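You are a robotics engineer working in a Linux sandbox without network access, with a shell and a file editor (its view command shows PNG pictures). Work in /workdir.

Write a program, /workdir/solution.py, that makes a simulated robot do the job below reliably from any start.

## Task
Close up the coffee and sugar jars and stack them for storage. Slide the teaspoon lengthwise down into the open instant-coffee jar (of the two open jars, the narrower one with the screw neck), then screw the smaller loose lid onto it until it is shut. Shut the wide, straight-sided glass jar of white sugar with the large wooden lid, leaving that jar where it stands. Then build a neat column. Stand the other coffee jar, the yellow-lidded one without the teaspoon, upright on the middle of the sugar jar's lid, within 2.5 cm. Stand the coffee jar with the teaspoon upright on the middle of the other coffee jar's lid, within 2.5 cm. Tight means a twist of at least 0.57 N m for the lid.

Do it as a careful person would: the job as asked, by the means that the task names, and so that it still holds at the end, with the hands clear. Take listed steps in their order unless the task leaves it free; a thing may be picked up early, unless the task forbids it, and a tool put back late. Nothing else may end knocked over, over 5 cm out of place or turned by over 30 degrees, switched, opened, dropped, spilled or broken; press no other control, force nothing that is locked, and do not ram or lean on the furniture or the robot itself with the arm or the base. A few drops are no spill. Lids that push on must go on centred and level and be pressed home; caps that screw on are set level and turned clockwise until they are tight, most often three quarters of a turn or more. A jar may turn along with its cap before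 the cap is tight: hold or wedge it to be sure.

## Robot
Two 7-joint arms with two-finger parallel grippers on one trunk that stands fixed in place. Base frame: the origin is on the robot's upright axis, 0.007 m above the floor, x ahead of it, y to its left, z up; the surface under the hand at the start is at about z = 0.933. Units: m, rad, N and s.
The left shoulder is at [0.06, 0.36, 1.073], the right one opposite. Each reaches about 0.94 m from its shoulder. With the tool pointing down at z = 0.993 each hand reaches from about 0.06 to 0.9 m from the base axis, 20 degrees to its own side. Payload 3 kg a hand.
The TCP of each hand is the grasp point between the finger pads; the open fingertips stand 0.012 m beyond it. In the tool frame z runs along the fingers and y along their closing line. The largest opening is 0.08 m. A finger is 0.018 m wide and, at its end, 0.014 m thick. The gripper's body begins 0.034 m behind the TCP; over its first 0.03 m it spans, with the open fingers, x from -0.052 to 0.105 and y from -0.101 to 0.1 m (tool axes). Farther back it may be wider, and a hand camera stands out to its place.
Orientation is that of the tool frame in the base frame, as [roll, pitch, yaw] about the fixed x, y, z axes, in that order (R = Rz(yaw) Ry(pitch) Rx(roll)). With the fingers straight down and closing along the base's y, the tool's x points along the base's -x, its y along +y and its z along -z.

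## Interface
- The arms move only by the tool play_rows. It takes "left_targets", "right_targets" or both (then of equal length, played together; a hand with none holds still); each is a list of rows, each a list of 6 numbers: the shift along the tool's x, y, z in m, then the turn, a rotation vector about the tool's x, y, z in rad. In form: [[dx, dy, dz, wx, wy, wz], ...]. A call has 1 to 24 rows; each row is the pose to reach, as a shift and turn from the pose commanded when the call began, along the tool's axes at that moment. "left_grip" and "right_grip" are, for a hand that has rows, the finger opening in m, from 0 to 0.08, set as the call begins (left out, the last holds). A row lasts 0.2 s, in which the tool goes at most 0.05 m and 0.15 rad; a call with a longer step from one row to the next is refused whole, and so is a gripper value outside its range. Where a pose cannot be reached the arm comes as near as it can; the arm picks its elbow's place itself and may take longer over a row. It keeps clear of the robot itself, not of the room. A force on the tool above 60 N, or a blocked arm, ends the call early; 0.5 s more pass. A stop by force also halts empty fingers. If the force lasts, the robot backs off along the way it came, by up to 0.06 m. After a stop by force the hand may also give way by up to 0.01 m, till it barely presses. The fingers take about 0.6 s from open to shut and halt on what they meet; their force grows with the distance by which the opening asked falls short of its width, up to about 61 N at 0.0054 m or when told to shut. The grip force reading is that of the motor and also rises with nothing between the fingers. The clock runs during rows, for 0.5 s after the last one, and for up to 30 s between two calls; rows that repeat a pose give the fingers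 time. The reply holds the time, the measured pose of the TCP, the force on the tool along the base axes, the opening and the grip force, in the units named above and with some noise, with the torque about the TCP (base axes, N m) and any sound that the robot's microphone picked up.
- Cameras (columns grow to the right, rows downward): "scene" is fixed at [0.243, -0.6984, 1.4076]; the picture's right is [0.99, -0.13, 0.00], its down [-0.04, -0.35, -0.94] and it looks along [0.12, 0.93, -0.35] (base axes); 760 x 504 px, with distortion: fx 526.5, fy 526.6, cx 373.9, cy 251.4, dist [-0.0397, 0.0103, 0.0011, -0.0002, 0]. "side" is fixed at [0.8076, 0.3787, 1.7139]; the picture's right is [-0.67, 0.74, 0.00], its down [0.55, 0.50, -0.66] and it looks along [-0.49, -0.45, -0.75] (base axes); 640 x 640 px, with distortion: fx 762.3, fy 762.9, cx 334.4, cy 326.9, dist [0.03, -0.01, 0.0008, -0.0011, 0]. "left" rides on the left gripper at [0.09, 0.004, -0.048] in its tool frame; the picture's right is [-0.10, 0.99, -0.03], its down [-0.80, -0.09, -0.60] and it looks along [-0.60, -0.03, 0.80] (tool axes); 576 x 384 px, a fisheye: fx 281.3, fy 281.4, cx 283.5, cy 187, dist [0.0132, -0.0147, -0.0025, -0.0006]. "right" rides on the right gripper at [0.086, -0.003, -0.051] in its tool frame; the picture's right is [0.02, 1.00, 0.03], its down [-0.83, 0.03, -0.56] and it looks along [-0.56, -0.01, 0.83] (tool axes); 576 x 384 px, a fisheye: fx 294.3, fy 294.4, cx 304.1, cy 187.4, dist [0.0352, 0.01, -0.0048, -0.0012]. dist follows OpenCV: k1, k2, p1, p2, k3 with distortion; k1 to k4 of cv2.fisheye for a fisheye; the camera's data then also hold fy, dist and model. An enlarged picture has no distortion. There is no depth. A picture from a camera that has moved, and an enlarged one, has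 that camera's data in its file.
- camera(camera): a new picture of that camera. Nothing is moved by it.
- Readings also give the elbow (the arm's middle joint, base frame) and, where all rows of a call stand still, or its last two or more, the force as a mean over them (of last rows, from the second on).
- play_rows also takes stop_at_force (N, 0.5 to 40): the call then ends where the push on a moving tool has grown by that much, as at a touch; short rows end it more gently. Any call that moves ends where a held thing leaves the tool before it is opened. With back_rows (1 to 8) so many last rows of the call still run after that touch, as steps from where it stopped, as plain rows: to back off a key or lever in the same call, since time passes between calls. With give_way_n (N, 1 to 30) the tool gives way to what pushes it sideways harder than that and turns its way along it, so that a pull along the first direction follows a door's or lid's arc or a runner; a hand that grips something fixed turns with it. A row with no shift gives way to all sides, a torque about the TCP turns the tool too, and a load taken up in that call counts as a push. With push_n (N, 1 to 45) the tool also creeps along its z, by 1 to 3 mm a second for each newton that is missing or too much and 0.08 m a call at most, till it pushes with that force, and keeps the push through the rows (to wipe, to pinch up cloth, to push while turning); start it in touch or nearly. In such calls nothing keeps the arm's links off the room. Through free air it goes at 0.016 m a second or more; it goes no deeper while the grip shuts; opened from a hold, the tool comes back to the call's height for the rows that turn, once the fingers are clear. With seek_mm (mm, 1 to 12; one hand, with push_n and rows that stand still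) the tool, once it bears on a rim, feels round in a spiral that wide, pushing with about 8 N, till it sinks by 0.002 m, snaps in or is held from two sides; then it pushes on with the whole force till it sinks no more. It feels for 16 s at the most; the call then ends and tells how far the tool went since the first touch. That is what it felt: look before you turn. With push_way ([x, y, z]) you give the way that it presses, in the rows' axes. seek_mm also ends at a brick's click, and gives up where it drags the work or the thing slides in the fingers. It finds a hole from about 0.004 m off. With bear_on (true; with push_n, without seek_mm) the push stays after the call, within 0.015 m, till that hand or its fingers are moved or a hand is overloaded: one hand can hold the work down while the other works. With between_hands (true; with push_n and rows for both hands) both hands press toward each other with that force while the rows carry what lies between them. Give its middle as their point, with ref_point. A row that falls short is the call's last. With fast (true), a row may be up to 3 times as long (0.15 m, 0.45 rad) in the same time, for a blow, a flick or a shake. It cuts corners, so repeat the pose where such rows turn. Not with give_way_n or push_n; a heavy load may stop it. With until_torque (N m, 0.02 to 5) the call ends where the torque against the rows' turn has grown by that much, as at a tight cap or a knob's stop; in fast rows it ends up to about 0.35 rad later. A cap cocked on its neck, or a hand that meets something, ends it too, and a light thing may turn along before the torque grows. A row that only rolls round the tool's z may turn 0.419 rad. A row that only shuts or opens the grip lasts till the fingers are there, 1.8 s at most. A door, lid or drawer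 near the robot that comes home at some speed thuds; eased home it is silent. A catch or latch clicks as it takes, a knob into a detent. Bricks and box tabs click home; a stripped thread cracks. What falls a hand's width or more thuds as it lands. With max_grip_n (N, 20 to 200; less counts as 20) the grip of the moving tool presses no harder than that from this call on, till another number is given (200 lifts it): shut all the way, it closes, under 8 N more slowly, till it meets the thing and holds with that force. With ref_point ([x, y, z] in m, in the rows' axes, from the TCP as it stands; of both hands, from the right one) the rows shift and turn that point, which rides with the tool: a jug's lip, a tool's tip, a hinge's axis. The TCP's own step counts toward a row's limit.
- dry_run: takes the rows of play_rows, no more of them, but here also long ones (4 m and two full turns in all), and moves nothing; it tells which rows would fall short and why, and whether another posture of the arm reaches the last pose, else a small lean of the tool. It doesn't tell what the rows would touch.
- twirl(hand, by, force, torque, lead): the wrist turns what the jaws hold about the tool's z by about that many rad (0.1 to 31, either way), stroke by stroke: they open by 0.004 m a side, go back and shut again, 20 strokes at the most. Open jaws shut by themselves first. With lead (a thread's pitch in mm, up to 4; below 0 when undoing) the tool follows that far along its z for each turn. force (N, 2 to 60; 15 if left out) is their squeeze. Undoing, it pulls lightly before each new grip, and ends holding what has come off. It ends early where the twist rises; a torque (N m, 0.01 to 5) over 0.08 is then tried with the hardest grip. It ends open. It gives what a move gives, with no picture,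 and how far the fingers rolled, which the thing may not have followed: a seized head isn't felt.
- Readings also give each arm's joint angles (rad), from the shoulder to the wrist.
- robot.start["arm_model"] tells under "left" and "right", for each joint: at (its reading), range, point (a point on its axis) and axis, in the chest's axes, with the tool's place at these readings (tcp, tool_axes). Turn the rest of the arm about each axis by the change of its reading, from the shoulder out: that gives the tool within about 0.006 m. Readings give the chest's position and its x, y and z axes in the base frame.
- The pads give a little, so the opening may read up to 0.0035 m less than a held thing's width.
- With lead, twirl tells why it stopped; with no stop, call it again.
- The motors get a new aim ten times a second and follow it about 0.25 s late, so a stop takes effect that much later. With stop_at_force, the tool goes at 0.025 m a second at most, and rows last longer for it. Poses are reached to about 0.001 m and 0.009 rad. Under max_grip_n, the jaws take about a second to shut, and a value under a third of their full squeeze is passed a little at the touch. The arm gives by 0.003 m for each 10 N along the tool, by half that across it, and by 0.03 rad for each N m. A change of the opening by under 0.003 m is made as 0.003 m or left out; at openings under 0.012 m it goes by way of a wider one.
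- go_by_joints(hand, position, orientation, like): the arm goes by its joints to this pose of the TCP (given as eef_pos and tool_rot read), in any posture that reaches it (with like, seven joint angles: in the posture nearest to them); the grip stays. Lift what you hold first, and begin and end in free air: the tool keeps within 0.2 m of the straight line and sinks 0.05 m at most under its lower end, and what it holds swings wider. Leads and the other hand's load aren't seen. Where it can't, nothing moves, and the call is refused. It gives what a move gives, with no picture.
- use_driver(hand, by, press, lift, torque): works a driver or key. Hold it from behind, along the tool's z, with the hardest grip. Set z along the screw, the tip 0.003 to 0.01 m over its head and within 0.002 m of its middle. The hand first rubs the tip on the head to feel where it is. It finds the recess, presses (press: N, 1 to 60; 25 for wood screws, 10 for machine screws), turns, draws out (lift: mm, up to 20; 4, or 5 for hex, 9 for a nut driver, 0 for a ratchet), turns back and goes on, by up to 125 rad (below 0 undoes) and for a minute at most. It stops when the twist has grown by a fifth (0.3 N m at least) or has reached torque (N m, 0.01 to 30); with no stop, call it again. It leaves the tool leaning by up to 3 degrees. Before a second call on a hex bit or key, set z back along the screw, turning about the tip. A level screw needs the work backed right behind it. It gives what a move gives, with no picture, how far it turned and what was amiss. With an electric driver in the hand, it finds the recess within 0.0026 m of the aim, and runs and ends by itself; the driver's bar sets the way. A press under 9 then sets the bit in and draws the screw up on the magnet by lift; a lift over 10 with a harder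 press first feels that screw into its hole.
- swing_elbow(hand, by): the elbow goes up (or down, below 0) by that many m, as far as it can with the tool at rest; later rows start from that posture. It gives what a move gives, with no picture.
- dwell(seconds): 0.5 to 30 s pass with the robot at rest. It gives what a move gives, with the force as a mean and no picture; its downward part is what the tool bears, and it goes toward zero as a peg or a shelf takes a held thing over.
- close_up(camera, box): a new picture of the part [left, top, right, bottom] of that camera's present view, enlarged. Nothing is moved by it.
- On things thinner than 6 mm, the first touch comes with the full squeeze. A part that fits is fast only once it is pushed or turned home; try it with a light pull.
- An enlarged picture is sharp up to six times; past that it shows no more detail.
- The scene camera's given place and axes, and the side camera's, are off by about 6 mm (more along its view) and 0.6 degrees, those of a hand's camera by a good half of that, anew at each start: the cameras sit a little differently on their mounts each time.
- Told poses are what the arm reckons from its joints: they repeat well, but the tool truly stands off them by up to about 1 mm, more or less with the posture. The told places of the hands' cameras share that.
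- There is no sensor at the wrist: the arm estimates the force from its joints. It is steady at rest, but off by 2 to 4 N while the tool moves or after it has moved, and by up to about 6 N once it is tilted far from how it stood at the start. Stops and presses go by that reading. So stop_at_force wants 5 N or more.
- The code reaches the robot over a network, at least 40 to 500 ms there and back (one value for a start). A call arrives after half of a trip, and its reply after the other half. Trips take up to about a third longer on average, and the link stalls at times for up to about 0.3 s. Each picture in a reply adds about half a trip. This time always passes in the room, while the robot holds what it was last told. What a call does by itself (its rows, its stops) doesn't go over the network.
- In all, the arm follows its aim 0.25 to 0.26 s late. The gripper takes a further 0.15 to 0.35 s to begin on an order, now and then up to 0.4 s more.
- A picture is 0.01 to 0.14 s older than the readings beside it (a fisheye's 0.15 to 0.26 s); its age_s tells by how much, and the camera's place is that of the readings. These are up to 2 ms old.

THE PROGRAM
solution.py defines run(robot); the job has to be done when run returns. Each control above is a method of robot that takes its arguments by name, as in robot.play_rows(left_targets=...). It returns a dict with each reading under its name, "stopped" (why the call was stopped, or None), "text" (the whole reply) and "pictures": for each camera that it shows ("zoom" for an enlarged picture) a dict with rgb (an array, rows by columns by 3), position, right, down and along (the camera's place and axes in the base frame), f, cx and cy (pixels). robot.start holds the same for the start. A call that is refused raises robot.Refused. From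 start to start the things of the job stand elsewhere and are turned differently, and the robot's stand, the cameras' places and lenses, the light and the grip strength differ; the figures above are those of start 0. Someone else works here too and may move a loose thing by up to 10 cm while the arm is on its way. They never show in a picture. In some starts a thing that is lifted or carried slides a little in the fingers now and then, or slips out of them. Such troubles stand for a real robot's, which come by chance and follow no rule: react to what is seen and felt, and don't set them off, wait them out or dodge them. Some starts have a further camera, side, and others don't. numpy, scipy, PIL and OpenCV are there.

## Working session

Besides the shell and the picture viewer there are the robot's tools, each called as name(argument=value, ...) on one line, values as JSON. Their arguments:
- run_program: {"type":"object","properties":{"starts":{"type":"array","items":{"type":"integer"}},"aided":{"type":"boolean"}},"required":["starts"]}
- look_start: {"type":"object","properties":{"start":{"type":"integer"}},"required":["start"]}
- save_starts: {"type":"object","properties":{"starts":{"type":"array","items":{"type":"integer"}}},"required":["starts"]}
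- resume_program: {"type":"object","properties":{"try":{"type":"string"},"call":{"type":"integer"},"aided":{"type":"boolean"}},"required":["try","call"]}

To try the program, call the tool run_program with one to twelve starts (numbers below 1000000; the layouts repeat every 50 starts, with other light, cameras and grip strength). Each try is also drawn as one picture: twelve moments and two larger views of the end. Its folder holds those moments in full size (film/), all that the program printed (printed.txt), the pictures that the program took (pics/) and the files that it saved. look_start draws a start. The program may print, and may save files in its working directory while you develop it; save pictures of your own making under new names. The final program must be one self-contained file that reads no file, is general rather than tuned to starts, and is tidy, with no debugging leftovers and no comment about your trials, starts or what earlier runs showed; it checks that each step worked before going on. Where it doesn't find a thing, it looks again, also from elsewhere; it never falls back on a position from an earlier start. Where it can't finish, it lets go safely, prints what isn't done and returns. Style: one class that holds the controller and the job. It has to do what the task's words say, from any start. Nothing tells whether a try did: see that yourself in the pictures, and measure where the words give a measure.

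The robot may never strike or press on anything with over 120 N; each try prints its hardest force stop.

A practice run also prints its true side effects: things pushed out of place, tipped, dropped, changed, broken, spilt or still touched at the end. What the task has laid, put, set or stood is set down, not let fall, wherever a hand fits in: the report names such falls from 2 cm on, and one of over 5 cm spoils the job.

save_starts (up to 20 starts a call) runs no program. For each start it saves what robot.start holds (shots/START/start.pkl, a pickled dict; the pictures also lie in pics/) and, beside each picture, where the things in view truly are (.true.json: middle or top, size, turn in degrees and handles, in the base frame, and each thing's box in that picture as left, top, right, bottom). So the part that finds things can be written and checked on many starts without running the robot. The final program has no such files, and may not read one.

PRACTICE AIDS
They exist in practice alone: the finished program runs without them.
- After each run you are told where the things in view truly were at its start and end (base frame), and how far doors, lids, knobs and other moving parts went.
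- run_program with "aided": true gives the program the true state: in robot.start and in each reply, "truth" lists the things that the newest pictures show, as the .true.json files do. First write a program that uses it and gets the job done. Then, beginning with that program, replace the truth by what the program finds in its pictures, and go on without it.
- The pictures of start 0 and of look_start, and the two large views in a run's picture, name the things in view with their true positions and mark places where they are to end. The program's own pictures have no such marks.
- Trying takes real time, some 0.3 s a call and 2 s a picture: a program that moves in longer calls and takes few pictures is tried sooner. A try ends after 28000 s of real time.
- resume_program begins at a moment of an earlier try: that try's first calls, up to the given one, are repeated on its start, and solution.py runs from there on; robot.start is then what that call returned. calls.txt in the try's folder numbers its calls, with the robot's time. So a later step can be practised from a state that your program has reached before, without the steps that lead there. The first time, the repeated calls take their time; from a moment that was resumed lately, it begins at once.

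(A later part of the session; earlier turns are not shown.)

run_program(starts=[1,2,3,5,10,11], aided=true)

```text
start 1: the program ran to its end; ended at 467 s after 237 calls; force stops 0; side effects: none; picture: runs/016_start1/film.png
truly, at the start (base frame, m): teaspoon middle [0.31, -0.087, 0.944], turned -22.0 degrees; coffee jar top [0.374, 0.085, 0.941], turned -93.0 degrees; coffee jar middle [0.374, 0.085, 1.018], turned -93.0 degrees; glass storage jar middle [0.546, -0.233, 1.019], turned -1.0 degrees; coffee jar middle [0.543, -0.032, 1.018], turned -102.0 degrees; lid middle [0.323, -0.188, 0.95], turned -93.0 degrees; lid middle [0.543, -0.032, 1.09], turned -102.0 degrees; lid middle [0.556, 0.155, 0.95], turned -95.0 degrees
truly, at the end (base frame, m): teaspoon middle [0.547, -0.227, 1.35], turned 58.0 degrees; coffee jar top [0.547, -0.231, 1.287], turned 174.0 degrees; coffee jar middle [0.547, -0.231, 1.364], turned 174.0 degrees; glass storage jar middle [0.546, -0.233, 1.019], turned -1.0 degrees; coffee jar middle [0.546, -0.233, 1.198], turned -102.0 degrees; lid middle [0.546, -0.233, 1.104], turned -94.0 degrees; lid middle [0.546, -0.233, 1.27], turned -102.0 degrees; spray bottle trigger middle [0.73, -0.533, 1.162], turned to -0.0 degrees (shut 0.0, open 20.0)
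truly, parts that move: spray bottle trigger turns from 0 (shut) to 20 (open) degrees: -0 at the start, -0 to -0 on the way, -0 at the end
  slide 18 spoon l [ 1.  1. -1.] tilt 40 h 0.34
  slide 33 spoon r [-2.  1. 20.] tilt 66 h 0.00
  offset jar [-1. -1.  0.]
  pecks 1
  slide 69 jar l [ 1.  2. -0.] tilt 0 h 0.24
  offset sugar [-2.9 -1.4  0. ]
   177 heard: snap
  nudge 159.0 [0. 0.] 0.0
The job is done.

start 2: the program ran to its end; ended at 393 s after 186 calls; force stops 0; side effects: coffee jar/cap is still touched; picture: runs/016_start2/film.png
truly, at the start (base frame, m): teaspoon middle [0.346, -0.034, 0.947], turned 9.0 degrees; coffee jar top [0.311, 0.105, 0.944], turned 133.0 degrees; coffee jar middle [0.311, 0.105, 1.022], turned 133.0 degrees; glass storage jar middle [0.569, -0.115, 1.022], turned -86.0 degrees; coffee jar middle [0.527, 0.034, 1.022], turned 0.0 degrees; lid middle [0.343, -0.189, 0.953], turned -91.0 degrees; lid middle [0.527, 0.034, 1.094], turned 0.0 degrees; spray bottle trigger middle [0.797, -0.462, 1.165], turned to -0.0 degrees (shut 0.0, open 20.0); saucer middle [0.588, -0.311, 0.951], turned -55.0 degrees
truly, at the end (base frame, m): teaspoon middle [-0.004, 0.38, 1.386], turned 98.0 degrees; coffee jar top [-0.001, 0.377, 1.323], turned 155.0 degrees; coffee jar middle [-0.002, 0.377, 1.4], turned 155.0 degrees; glass storage jar middle [0.569, -0.115, 1.022], turned -86.0 degrees; coffee jar middle [0.527, 0.034, 1.022], turned 0.0 degrees; lid middle [0.343, -0.189, 0.953], turned -91.0 degrees; lid middle [0.527, 0.034, 1.094], turned 0.0 degrees; lid middle [-0.002, 0.377, 1.473], turned 110.0 degrees; enamel mug middle [0.382, -0.554, 0.98], turned -128.0 degrees
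truly, parts that move: spray bottle trigger turns from 0 (shut) to 20 (open) degrees: -0 at the start, -0 to -0 on the way, -0 at the end
  slide 45 spoon r [-2.  0. -0.] tilt 87 h 0.20
  slide 49 spoon r [-1.  3. 20.] tilt 67 h 0.00
  offset jar [-0.8 -2.2  0. ]
  pecks 7
  slide 111 cap l [ 1. -3. -0.] tilt 0 h 0.14
  slide 112 cap l [-0. -5. -0.] tilt 1 h 0.14
  moved 113 jar [ 4. -9.  1.] yaw -11 tilt 2 hands [0.08, 0.9]
  moved 113 cap [  5. -11.   2.] yaw 113 tilt 2 hands [0.01, 0.88]
  moved 114 jar [5. 4. 0.] yaw -2 tilt 3 hands [0.08, 0.9]
  moved 114 cap [9. 7. 1.] yaw -255 tilt 3 hands [0.01, 0.87]
  moved 115 cap [-6. -1.  0.] yaw 0 tilt 2 hands [0.01, 0.87]
  slide 130 jar l [ 1. -5. -0.] tilt 4 h 0.24
  slide 132 jar l [1. 7. 0.] tilt 2 h 0.24
  slide 137 jar l [ 0. -6. -0.] tilt 4 h 0.24
  slide 139 jar l [0. 7. 1.] tilt 2 h 0.24
  slide 144 jar l [ 1. -6. -0.] tilt 4 h 0.24
  slide 146 jar l [ 0.  7. -0.] tilt 2 h 0.24
  slide 151 jar l [ 0. -6. -1.] tilt 4 h 0.24
  slide 153 jar l [0. 7. 1.] tilt 2 h 0.24
  slide 158 jar l [-0. -5. -1.] tilt 4 h 0.24
  slide 160 jar l [0. 7. 1.] tilt 2 h 0.24
  slide 163 jar r [-3.  0. -1.] tilt 2 h 0.24
  slide 165 jar l [-0. -6. -1.] tilt 4 h 0.24
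  slide 167 jar l [-0.  6.  0.] tilt 2 h 0.24
Trouble 167 while tightening the cap: the cap did not become tight
  slide 168 jar r [ 6. -2.  0.] tilt 2 h 0.24
  slide 177 jar l [ 0. -3. -1.] tilt 3 h -0.00
Trouble 179 while tightening the cap: no clear way to leave the column
  moved 181 jar [-117.  189.   -1.] yaw 0 tilt 1 hands [0.23, 0.83]
Trouble 181 while tightening the cap: no clear way to leave the column
  moved 183 jar [-119.  187.    0.] yaw 0 tilt 1 hands [0.23, 1.01]
Trouble 183 while tightening the cap: no clear way to leave the column
  moved 185 jar [-118. -195.    1.] yaw 0 tilt 0 hands [0.24, 1.21]
Trouble 185 while tightening the cap: no clear way to leave the column
Not done: tightening the cap; shutting the sugar jar; standing the full coffee jar on the sugar jar; standing the jar with the teaspoon on top

start 3: the program ran to its end; ended at 494 s after 285 calls; force stops 0; side effects: none; picture: runs/016_start3/film.png
truly, at the start (base frame, m): teaspoon middle [0.399, 0.013, 0.951], turned 131.0 degrees; coffee jar top [0.316, 0.193, 0.948], turned -125.0 degrees; coffee jar middle [0.316, 0.193, 1.026], turned -125.0 degrees; glass storage jar middle [0.545, -0.123, 1.026], turned 121.0 degrees; coffee jar middle [0.715, 0.198, 1.026], turned -164.0 degrees; lid middle [0.423, -0.189, 0.957], turned -89.0 degrees; lid middle [0.715, 0.198, 1.098], turned -164.0 degrees; lid middle [0.595, 0.204, 0.957], turned -81.0 degrees
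truly, at the end (base frame, m): teaspoon middle [0.54, -0.123, 1.357], turned -146.0 degrees; coffee jar top [0.544, -0.122, 1.294], turned -173.0 degrees; coffee jar middle [0.544, -0.122, 1.371], turned -173.0 degrees; glass storage jar middle [0.545, -0.123, 1.026], turned 121.0 degrees; coffee jar middle [0.545, -0.123, 1.205], turned -164.0 degrees; lid middle [0.545, -0.123, 1.111], turned -89.0 degrees; lid middle [0.545, -0.123, 1.277], turned -164.0 degrees; lid middle [0.544, -0.123, 1.443], turned -38.0 degrees; enamel mug middle [0.495, -0.487, 0.984], turned -98.0 degrees
truly, parts that move: spray bottle trigger turns from 0 (shut) to 20 (open) degrees: -0 at the start, -0 to -0 on the way, -0 at the end
  slide 32 spoon l [12.  2. 14.] tilt 80 h 0.00
  offset jar [ 3.3 -0.4  0. ]
  pecks 1
  offset sugar [ 1.3 -0.9  0. ]
  nudge -28.0 [ 1. -1.] 6.0
   244 heard: snap
   279 heard: pop
   280 heard: snap
The job is done.

start 5: the program ran to its end; ended at 423 s after 223 calls; force stops 0; side effects: none; picture: runs/016_start5/film.png
truly, at the start (base frame, m): teaspoon middle [0.322, 0.064, 0.949], turned -75.0 degrees; coffee jar top [0.407, 0.081, 0.946], turned 81.0 degrees; coffee jar middle [0.407, 0.081, 1.024], turned 81.0 degrees; glass storage jar middle [0.426, -0.167, 1.024], turned 22.0 degrees; coffee jar middle [0.543, -0.091, 1.024], turned -178.0 degrees; lid middle [0.289, -0.224, 0.955], turned -91.0 degrees; lid middle [0.543, -0.091, 1.096], turned -178.0 degrees; lid middle [0.519, 0.14, 0.955], turned -94.0 degrees
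truly, at the end (base frame, m): teaspoon middle [0.427, -0.168, 1.355], turned -40.0 degrees; coffee jar top [0.424, -0.167, 1.292], turned 79.0 degrees; coffee jar middle [0.424, -0.167, 1.369], turned 79.0 degrees; glass storage jar middle [0.426, -0.167, 1.024], turned 22.0 degrees; coffee jar middle [0.425, -0.168, 1.203], turned -179.0 degrees; lid middle [0.426, -0.167, 1.109], turned -118.0 degrees; lid middle [0.425, -0.168, 1.275], turned -179.0 degrees; enamel mug middle [0.286, -0.548, 0.982], turned -41.0 degrees
truly, parts that move: spray bottle trigger turns from 0 (shut) to 20 (open) degrees: -0 at the start, -0 to -0 on the way, -0 at the end
  slide 48 spoon l [13. -0. 16.] tilt 81 h 0.00
  offset jar [-2.4 -2.4  0. ]
  pecks 6
  offset sugar [1.1 2.3 0. ]
  slide 160 wood r [-2.  0.  1.] tilt 3 h 0.02
   175 heard: snap
The job is done.

start 10: the program ran to its end; ended at 165 s after 80 calls; force stops 1, the hardest at 84 N; side effects: coffee jar/cap is still touched; picture: runs/016_start10/film.png
truly, at the start (base frame, m): teaspoon middle [0.34, 0.041, 0.937], turned 138.0 degrees; coffee jar top [0.31, 0.204, 0.934], turned 37.0 degrees; coffee jar middle [0.31, 0.204, 1.011], turned 37.0 degrees; glass storage jar middle [0.362, -0.267, 1.012], turned 98.0 degrees; coffee jar middle [0.487, -0.04, 1.011], turned 36.0 degrees; lid middle [0.249, -0.128, 0.943], turned -91.0 degrees; lid middle [0.487, -0.04, 1.083], turned 36.0 degrees; lid middle [0.446, 0.268, 0.943], turned -87.0 degrees
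truly, at the end (base frame, m): teaspoon middle [0.45, 0.268, 1.22], turned 178.0 degrees; coffee jar top [0.442, 0.271, 1.152], turned -91.0 degrees; coffee jar middle [0.443, 0.27, 1.23], turned -91.0 degrees; glass storage jar middle [0.362, -0.267, 1.012], turned 98.0 degrees; coffee jar middle [0.487, -0.04, 1.011], turned 36.0 degrees; lid middle [0.249, -0.128, 0.943], turned -91.0 degrees; lid middle [0.487, -0.04, 1.083], turned 36.0 degrees; lid middle [0.444, 0.269, 1.302], turned 55.0 degrees; enamel mug middle [0.305, -0.537, 0.97], turned -115.0 degrees; badly stained scouring sponge middle [0.602, 0.474, 0.95]
truly, parts that move: spray bottle trigger turns from 0 (shut) to 20 (open) degrees: -0 at the start, -0 to -0 on the way, -0 at the end
  slide 31 spoon l [10.  0. 15.] tilt 81 h 0.00
  offset jar [2.3 1.  0. ]
  pecks 3
  slide 68 cap l [-0. -3. -1.] tilt 1 h 0.14
  slide 69 cap l [-0. -3.  1.] tilt 0 h 0.14
  moved 74 jar [-5. -3.  0.] yaw -52 tilt 0 hands [0.07, 0.9]
  moved 75 jar [2. 5. 0.] yaw -101 tilt 0 hands [0.07, 0.9]
Trouble 75 while screwing the cap on: a move ended early (stopped in row 19 (left hand): the arm was blocked (upper arm on something outside); the commanded pose is now the measured one)
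  moved 77 jar [136.  62.   0.] yaw 28 tilt 1 hands [0.17, 0.88]
  MOVED 80 jar [0.1307 0.065  0.217 ]
Trouble 80 while screwing the cap on: no clear way to leave the column
Trouble 80 while screwing the cap on: no clear way to leave the column
Trouble 80 while screwing the cap on: no clear way to leave the column
Trouble 80 while screwing the cap on: no clear way to leave the column
Not done: screwing the cap on; tightening the cap; shutting the sugar jar; standing the full coffee jar on the sugar jar; standing the jar with the teaspoon on top

start 11: the program ran to its end; ended at 307 s after 121 calls; force stops 0; side effects: jar/cap on the floor; picture: runs/016_start11/film.png
truly, at the start (base frame, m): teaspoon middle [0.537, -0.001, 0.946], turned -28.0 degrees; coffee jar top [0.612, 0.175, 0.943], turned -125.0 degrees; coffee jar middle [0.612, 0.175, 1.021], turned -125.0 degrees; glass storage jar middle [0.697, -0.255, 1.021], turned 123.0 degrees; coffee jar middle [0.801, 0.097, 1.021], turned -91.0 degrees; lid middle [0.597, -0.122, 0.952], turned -79.0 degrees; lid middle [0.801, 0.097, 1.093], turned -91.0 degrees
truly, at the end (base frame, m): teaspoon middle [0.612, 0.172, 1.007], turned -96.0 degrees; coffee jar top [0.611, 0.175, 0.943], turned -158.0 degrees; coffee jar middle [0.611, 0.175, 1.021], turned -158.0 degrees; glass storage jar middle [0.697, -0.255, 1.021], turned 123.0 degrees; coffee jar middle [0.801, 0.097, 1.021], turned -91.0 degrees; lid middle [1.083, 0.089, 0.012], turned -79.0 degrees; lid middle [0.801, 0.097, 1.093], turned -91.0 degrees; lid middle [0.611, 0.175, 1.093], turned -161.0 degrees
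  slide 31 spoon l [10.  1. 14.] tilt 80 h 0.00
  moved 32 spoon [ 5. -9. -5.] yaw 1 tilt 66 hands [0.14, 0.82]
  offset jar [-0.8  1.2  0. ]
  pecks 2
  offset sugar [-1.   0.7  0. ]
  moved 113 wood [-76.  70.   0.] yaw 1 tilt 0 hands [0.11, 0.62]
  moved 114 wood [-78.  71.   0.] yaw 0 tilt 1 hands [0.11, 0.65]
   115 heard: thud
  moved 115 wood [ 640.   70. -940.] yaw -1 tilt 0 hands [0.08, 0.68]
Trouble 116 while shutting the sugar jar: no clear way to take the wooden lid
  offset sugar [-1.   0.7  0. ]
Trouble 117 while shutting the sugar jar: no clear way to take the wooden lid
  offset sugar [-1.   0.7  0. ]
Trouble 118 while shutting the sugar jar: no clear way to take the wooden lid
  offset sugar [-1.   0.7  0. ]
Trouble 119 while shutting the sugar jar: no clear way to take the wooden lid
  offset sugar [-1.   0.7  0. ]
Trouble 120 while shutting the sugar jar: no clear way to take the wooden lid
Not done: shutting the sugar jar; standing the full coffee jar on the sugar jar; standing the jar with the teaspoon on top
```

```bash
cd /workdir && ls -la . src dev runs && cat src/a_head.py src/b_arm.py
```

```text
.:
total 96
drwxr-xr-x  9 agent agent  4096 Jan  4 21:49 .
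drwxr-xr-x 22 root  root   4096 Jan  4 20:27 ..
drwxr-xr-x  2 agent agent  4096 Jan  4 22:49 dev
drwxr-xr-x  2 agent agent  4096 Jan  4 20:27 pics
drwxr-xr-x 40 agent agent  4096 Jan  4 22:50 runs
drwxr-xr-x 42 agent agent  4096 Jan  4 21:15 shots
-rw-r--r--  1 agent agent 54545 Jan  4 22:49 solution.py
drwxr-xr-x  2 agent agent  4096 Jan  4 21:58 src
drwxr-xr-x  3 agent agent  4096 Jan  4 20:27 start0
drwxr-xr-x  2 agent agent  4096 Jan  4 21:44 view

dev:
total 108
drwxr-xr-x 2 agent agent 4096 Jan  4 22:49 .
drwxr-xr-x 9 agent agent 4096 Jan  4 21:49 ..
-rw-r--r-- 1 agent agent 1142 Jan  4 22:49 aided.py
-rw-r--r-- 1 agent agent 2477 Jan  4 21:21 base.py
-rw-r--r-- 1 agent agent  330 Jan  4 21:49 data.py
-rw-r--r-- 1 agent agent  391 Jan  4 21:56 env.py
-rw-r--r-- 1 agent agent 3859 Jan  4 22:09 fake.py
-rw-r--r-- 1 agent agent  746 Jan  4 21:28 kin.py
-rw-r--r-- 1 agent agent  960 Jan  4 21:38 layouts.py
-rw-r--r-- 1 agent agent 4357 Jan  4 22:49 log.py
-rw-r--r-- 1 agent agent 1206 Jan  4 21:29 meas.py
-rwxr-xr-x 1 agent agent  254 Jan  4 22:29 mk.sh
-rw-r--r-- 1 agent agent  872 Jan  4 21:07 montage.py
-rw-r--r-- 1 agent agent  978 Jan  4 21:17 p1.py
-rw-r--r-- 1 agent agent 1737 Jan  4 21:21 p2.py
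-rw-r--r-- 1 agent agent 2340 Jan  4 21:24 p3.py
-rw-r--r-- 1 agent agent 2475 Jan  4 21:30 p4.py
-rw-r--r-- 1 agent agent 3355 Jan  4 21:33 p5.py
-rw-r--r-- 1 agent agent 3889 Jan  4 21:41 p6.py
-rw-r--r-- 1 agent agent 2022 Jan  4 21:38 plan1.py
-rw-r--r-- 1 agent agent 1066 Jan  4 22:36 r1.py
-rw-r--r-- 1 agent agent  905 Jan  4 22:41 r2.py
-rw-r--r-- 1 agent agent  777 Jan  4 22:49 r3.py
-rw-r--r-- 1 agent agent  594 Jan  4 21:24 show.py
-rw-r--r-- 1 agent agent 3707 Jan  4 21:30 t_job.py
-rw-r--r-- 1 agent agent 2049 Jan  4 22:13 why.py

runs:
total 160
drwxr-xr-x 40 agent agent 4096 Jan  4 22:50 .
drwxr-xr-x  9 agent agent 4096 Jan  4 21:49 ..
drwxr-xr-x  4 agent agent 4096 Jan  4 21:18 003_start0
drwxr-xr-x  4 agent agent 4096 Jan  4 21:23 004_start1
drwxr-xr-x  4 agent agent 4096 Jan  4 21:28 005_start1
drwxr-xr-x  4 agent agent 4096 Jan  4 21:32 006_start1
drwxr-xr-x  4 agent agent 4096 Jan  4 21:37 007_start15
drwxr-xr-x  4 agent agent 4096 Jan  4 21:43 008_start0
drwxr-xr-x  4 agent agent 4096 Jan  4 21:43 008_start7
drwxr-xr-x  4 agent agent 4096 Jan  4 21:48 009_start1
drwxr-xr-x  4 agent agent 4096 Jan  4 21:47 009_start10
drwxr-xr-x  4 agent agent 4096 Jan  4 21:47 009_start11
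drwxr-xr-x  4 agent agent 4096 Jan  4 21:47 009_start13
drwxr-xr-x  4 agent agent 4096 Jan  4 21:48 009_start18
drwxr-xr-x  4 agent agent 4096 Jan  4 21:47 009_start20
drwxr-xr-x  4 agent agent 4096 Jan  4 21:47 009_start24
drwxr-xr-x  4 agent agent 4096 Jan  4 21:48 009_start29
drwxr-xr-x  4 agent agent 4096 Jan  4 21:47 009_start3
drwxr-xr-x  4 agent agent 4096 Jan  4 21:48 009_start35
drwxr-xr-x  4 agent agent 4096 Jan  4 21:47 009_start5
drwxr-xr-x  4 agent agent 4096 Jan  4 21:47 009_start9
drwxr-xr-x  4 agent agent 4096 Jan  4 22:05 010_start0
drwxr-xr-x  4 agent agent 4096 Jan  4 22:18 011_start1
drwxr-xr-x  4 agent agent 4096 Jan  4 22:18 011_start10
drwxr-xr-x  4 agent agent 4096 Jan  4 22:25 011_start11
drwxr-xr-x  4 agent agent 4096 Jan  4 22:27 011_start13
drwxr-xr-x  4 agent agent 4096 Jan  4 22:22 011_start2
drwxr-xr-x  4 agent agent 4096 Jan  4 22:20 011_start29
drwxr-xr-x  4 agent agent 4096 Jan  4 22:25 011_start3
drwxr-xr-x  4 agent agent 4096 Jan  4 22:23 011_start5
drwxr-xr-x  3 agent agent 4096 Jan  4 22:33 012_start29
drwxr-xr-x  3 agent agent 4096 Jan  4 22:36 013_start29
drwxr-xr-x  3 agent agent 4096 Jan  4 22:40 014_start29
drwxr-xr-x  3 agent agent 4096 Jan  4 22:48 015_start13
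drwxr-xr-x  4 agent agent 4096 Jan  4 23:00 016_start1
drwxr-xr-x  4 agent agent 4096 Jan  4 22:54 016_start10
drwxr-xr-x  4 agent agent 4096 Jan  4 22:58 016_start11
drwxr-xr-x  4 agent agent 4096 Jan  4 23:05 016_start2
drwxr-xr-x  4 agent agent 4096 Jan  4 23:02 016_start3
drwxr-xr-x  4 agent agent 4096 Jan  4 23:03 016_start5

src:
total 64
drwxr-xr-x 2 agent agent  4096 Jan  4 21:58 .
drwxr-xr-x 9 agent agent  4096 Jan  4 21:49 ..
-rw-r--r-- 1 agent agent  4324 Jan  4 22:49 a_head.py
-rw-r--r-- 1 agent agent  5292 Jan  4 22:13 b_arm.py
-rw-r--r-- 1 agent agent 14994 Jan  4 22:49 d_motion.py
-rw-r--r-- 1 agent agent 22081 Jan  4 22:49 f_job.py
"""Put the teaspoon into the open coffee jar, close both open jars and stack the three jars.

A tool pose is (x, y, z, heading, tilt). The closing line of the fingers is always level;
heading is the compass direction of the hand's camera side, and a positive tilt leans the
fingers that way (camera side up).
"""
import contextlib
import itertools

import cv2
import numpy as np
from scipy import ndimage
from scipy.optimize import least_squares
from scipy.spatial.transform import Rotation

HANDS = ("left", "right")
OTHER = {"left": "right", "right": "left"}
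SIDE = {"left": 1.0, "right": -1.0}
OPEN = 0.08
TIP_AHEAD, TIP_HALF_WIDTH = 0.012, 0.009
TABLE_GUESS = 0.94
CLEAR = 0.23  # least height over the table at which an empty hand moves about
WRIST_BEHIND, WRIST_ASIDE, EASY_REACH = 0.207, 0.088, 0.69
HOPELESS = 100.0  # cost of a move that cannot be made

# Nominal (radius, height) of the round things: the open coffee jar, its loose cap, the full
# coffee jar, the sugar jar and its wooden lid.
SIZES = {"jar": (0.04, 0.163), "cap": (0.0328, 0.026), "full": (0.04, 0.166),
         "sugar": (0.05, 0.164), "wood": (0.05, 0.025)}
NAMES = {"jar": "open coffee jar", "cap": "screw cap", "full": "full coffee jar", "sugar": "sugar jar",
         "wood": "wooden lid", "spoon": "teaspoon"}
SPOON_LENGTH = 0.14
LOADS = {"spoon": 0.11, "jar": 0.12, "full": 0.12}  # extra height that a held thing needs
CAP_HOLD = 0.008  # depth of the TCP under the top of the loose cap
WAIST_BELOW = 0.088  # from there down to the waist of the shut jar
PITCH, STROKE, TIGHT = 0.004, 3.8, 0.9
LID_GAP, LID_SQUEEZE = 0.05, 0.008

HEADINGS, FINE_HEADINGS = (np.radians(np.arange(0, 360, step)) for step in (30, 12))
MEETING_PLACES = ((0.45, 0.0), (0.42, 0.12), (0.42, -0.12))
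LID_TILTS = np.radians([(-18, -18), (-28, -28), (-10, -28), (-28, -10), (45, 45), (45, -28), (-28, 45)])
# Grips on the spoon: turn of the camera side from the bowl, tilt and price.
SPOON_GRIPS = ((0, 0, 0), (0, -0.26, 0.1), (0, -0.5, 0.6), (0, 0.26, 0.8),
               (np.pi, 0.3, 1.0), (np.pi, 0.52, 0.5), (np.pi, 0.76, 1.0))

# The hand and wrist as balls (x, y, z, radius) in the tool frame.
HAND_BALLS = np.array(
    [(0, y, -0.056, 0.025) for y in np.linspace(-0.081, 0.081, 7)]
    + [(0, y, -0.083, 0.031) for y in np.linspace(-0.074, 0.074, 5)]
    + [(-0.040, 0, -0.063, 0.023), (0.092, 0, -0.065, 0.022), (0.050, 0, -0.085, 0.014),
       (0, 0.07, -0.118, 0.030), (0, -0.07, -0.118, 0.030), (0, 0, -0.13, 0.048),
       (0, 0, -0.17, 0.048), (0, 0, -0.21, 0.052), (0, 0, -0.25, 0.046)])
MAST = (0.0, 0.0, 0.09, 2.0)
FINGERS, WRIST, LINKS = 4, 21, 25  # where fingers, hand and wrist end among an arm's balls


class Trouble(Exception):
    """A step did not work out."""


class Blocked(Trouble):
    """The arms have no clear way to do a move."""


def wrap(angle):
    return (angle + np.pi) % (2 * np.pi) - np.pi


def compass(angle):
    return np.stack([np.cos(angle), np.sin(angle)], -1)


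def axes_of(pose):
    """Tool axes (as matrix columns) of one pose or many."""
    pose = np.asarray(pose, float)
    c, s = np.cos(pose[..., 3]), np.sin(pose[..., 3])
    ct, st = np.cos(pose[..., 4]), np.sin(pose[..., 4])
    return np.stack([np.stack([ct * c, ct * s, st], -1), np.stack([s, -c, 0 * c], -1),
                     np.stack([st * c, st * s, -ct], -1)], -1)


def roll_pitch_yaw(axes):
    """Fixed-axis angles of a frame, sound also where its x axis is upright."""
    yaw = np.arctan2(axes[1, 0], axes[0, 0])
    rest = Rotation.from_euler("z", -yaw).as_matrix() @ axes
    return [float(np.arctan2(-rest[1, 2], rest[1, 1])), float(np.arctan2(-rest[2, 0], rest[0, 0])), float(yaw)]


def pose_at(point, heading, tilt, in_tool=(0, 0, 0)):
    """The pose that brings the tool-frame point in_tool to the given point."""
    pose = np.array([*point, heading, tilt], float)
    pose[:3] -= axes_of(pose) @ np.asarray(in_tool, float)
    return pose


def at_height(pose, z):
    return np.array([pose[0], pose[1], z, pose[3], pose[4]])


def raised(pose, dz):
    return at_height(pose, pose[2] + dz)


def stage(paths, key):
    return {hand: path[key] for hand, path in paths.items()}


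def backed(pose, distance):
    """The pose drawn back along its own fingers."""
    return pose_at(pose[:3], pose[3], pose[4], (0, 0, distance))


# ---------------------------------------------------------------- arm model

def arm_from(model, chest):
    axes = np.array(model["axis"], float)
    axes /= np.linalg.norm(axes, axis=1, keepdims=True)
    return {"at": np.array(model["at"]), "range": np.array(model["range"]), "axes": axes,
            "skew": np.array([np.cross(np.eye(3), axis) for axis in axes]),
            "points": np.array(model["point"]) + chest, "tcp": np.array(model["tcp"]) + chest,
            "tool": Rotation.from_matrix(np.array(model["tool_axes"]).T).as_matrix()}


def forward(arm, q):
    """TCP, tool axes, joint points and joint axes for each row of joint angles."""
    turn, shift = np.broadcast_to(np.eye(3), (len(q), 3, 3)), np.zeros((len(q), 3))
    points, axes = [], []
    for angle, point, axis, skew in zip((q - arm["at"]).T, arm["points"], arm["axes"], arm["skew"]):
        points.append(turn @ point + shift)
        axes.append(turn @ axis)
        angle = angle[:, None, None]
        turn = turn @ (np.eye(3) + np.sin(angle) * skew + (1 - np.cos(angle)) * (skew @ skew))
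        shift = points[-1] - turn @ point
    return turn @ arm["tcp"] + shift, turn @ arm["tool"], np.stack(points, 1), np.stack(axes, 1)


def inverse(arm, q, poses, rounds, relax=0.0):
    """Least-change joint angles for the poses, and the error that is left."""
    want = axes_of(poses)
    low, high = arm["range"].T
    for left in range(rounds, -1, -1):
        tcp, tool, points, axes = forward(arm, q)
        error = np.hstack([poses[:, :3] - tcp, 0.5 * np.cross(tool, want, axis=1).sum(2)])
        if not left:
            return q, np.linalg.norm(error * [1, 1, 1, 0.2, 0.2, 0.2], axis=1)
        jac_t = np.concatenate([np.cross(axes, tcp[:, None] - points), axes], 2)
        jac = jac_t.transpose(0, 2, 1)
        ease = -relax * ((2 * q - low - high) / (high - low))[..., None] ** 7
        step = (ease + jac_t @ np.linalg.solve(jac @ jac_t + 1e-4 * np.eye(6),
                                               error[..., None] - jac @ ease))[..., 0]
        step /= np.maximum(1, np.abs(step).max(1, keepdims=True) / 0.4)
        q = np.clip(q + step, low, high)


def first_posture(arm, poses, swivel):
    """Elbow-up joint angles for the poses, with the elbow swung sideways by about swivel."""
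    hand = np.sign(arm["axes"][0, 2])
    wrist = poses[:, :3] - 0.2 * axes_of(poses)[:, :, 2] - arm["points"][0]
    bearing = np.arctan2(wrist[:, 1], wrist[:, 0])
    q = np.tile([0, -0.1, 0, 1.7, 0, 1.6, 0], (len(poses), 1))
    q[:, 0], q[:, 2] = hand * bearing - swivel, swivel
    middle = arm["range"][6].mean()
    q[:, 6] = middle + wrap(hand * (bearing + np.pi - poses[:, 3]) - middle)
    q, _ = inverse(arm, np.clip(q, *arm["range"].T), poses, 14, relax=0.5)
    return inverse(arm, q, poses, 2)


def on_the_way(start, end, lift, share):
    """The posture at that share of the way from start to end, the shoulder lifting in between."""
    return start + share * (end - start) - lift * np.minimum(1, 2 - np.abs(4 * share - 2)) * np.eye(7)[1]


def arm_balls(arm, q, gap):
    """Centres and radii of balls that cover fingers (the first four), hand and arm."""
    tcp, tool, points, axes = forward(arm, q)
    fingers = [(0, s * (gap / 2 + out), z, r) for s in (1, -1)
               for out, z, r in ((0.006, 0.002, 0.011), (0.014, -0.022, 0.014))]
    local = np.vstack([fingers, HAND_BALLS])
    shoulder, upper, elbow, wrist = points[:, 0], points[:, 2], points[:, 3], points[:, 4]
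    fore = axes[:, 4] * np.sign(np.sum(axes[:, 4] * (wrist - elbow), 1, keepdims=True))
    links = [(shoulder + f * (upper - shoulder), 0.075) for f in (0.5, 0.8)]
    links += [(elbow, 0.10), (wrist, 0.06)]
    links += [(wrist - d * fore, 0.065) for d in (0.2, 0.27, 0.33)]
    links += [(wrist - d * fore + s * axes[:, 5], 0.055) for d in (0, 0.1) for s in (-0.06, 0.06)]
    centres = tcp[:, None] + local[:, :3] @ tool.transpose(0, 2, 1)
    return (np.concatenate([centres, np.stack([c for c, _ in links], 1)], 1),
            np.r_[local[:, 3], [r for _, r in links]])


def strain(arm, q):
    """How awkward postures are: near a joint's end, or stretched."""
    spare = np.minimum(q - arm["range"][:, 0], arm["range"][:, 1] - q).min(1)
    return (np.maximum(0, 1 - spare / 0.35) ** 2 * 6 + HOPELESS * ((spare < 0.02) | (q[:, 3] < 0.62))
            + np.maximum(0, (0.95 - q[:, 3]) / 0.35) ** 2 * 3)


def post_clearance(centres, radii, posts):
    """Least distance of each set of balls from upright cylinders (x, y, radius, top)."""
    least = np.full(len(centres), 1.0)
    for x, y, radius, top in posts:
        out = np.maximum(np.hypot(centres[..., 0] - x, centres[..., 1] - y) - radius, 0)
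        least = np.minimum(least, (np.hypot(out, np.maximum(centres[..., 2] - top, 0)) - radii).min(1))
    return least


def ball_clearance(centres, radii, others, other_radii):
    """Least distance between each set of balls and another set."""
    apart = np.linalg.norm(centres[:, :, None] - others[:, None], axis=-1)
    return (apart - radii[:, None] - other_radii).min((1, 2))


def crowding(clearance, comfortable=0.04):
    """The cost of passing something at that distance."""
    return 10 * np.maximum(0, 1 - clearance / comfortable) ** 2 + HOPELESS * (clearance < 0.004)
```

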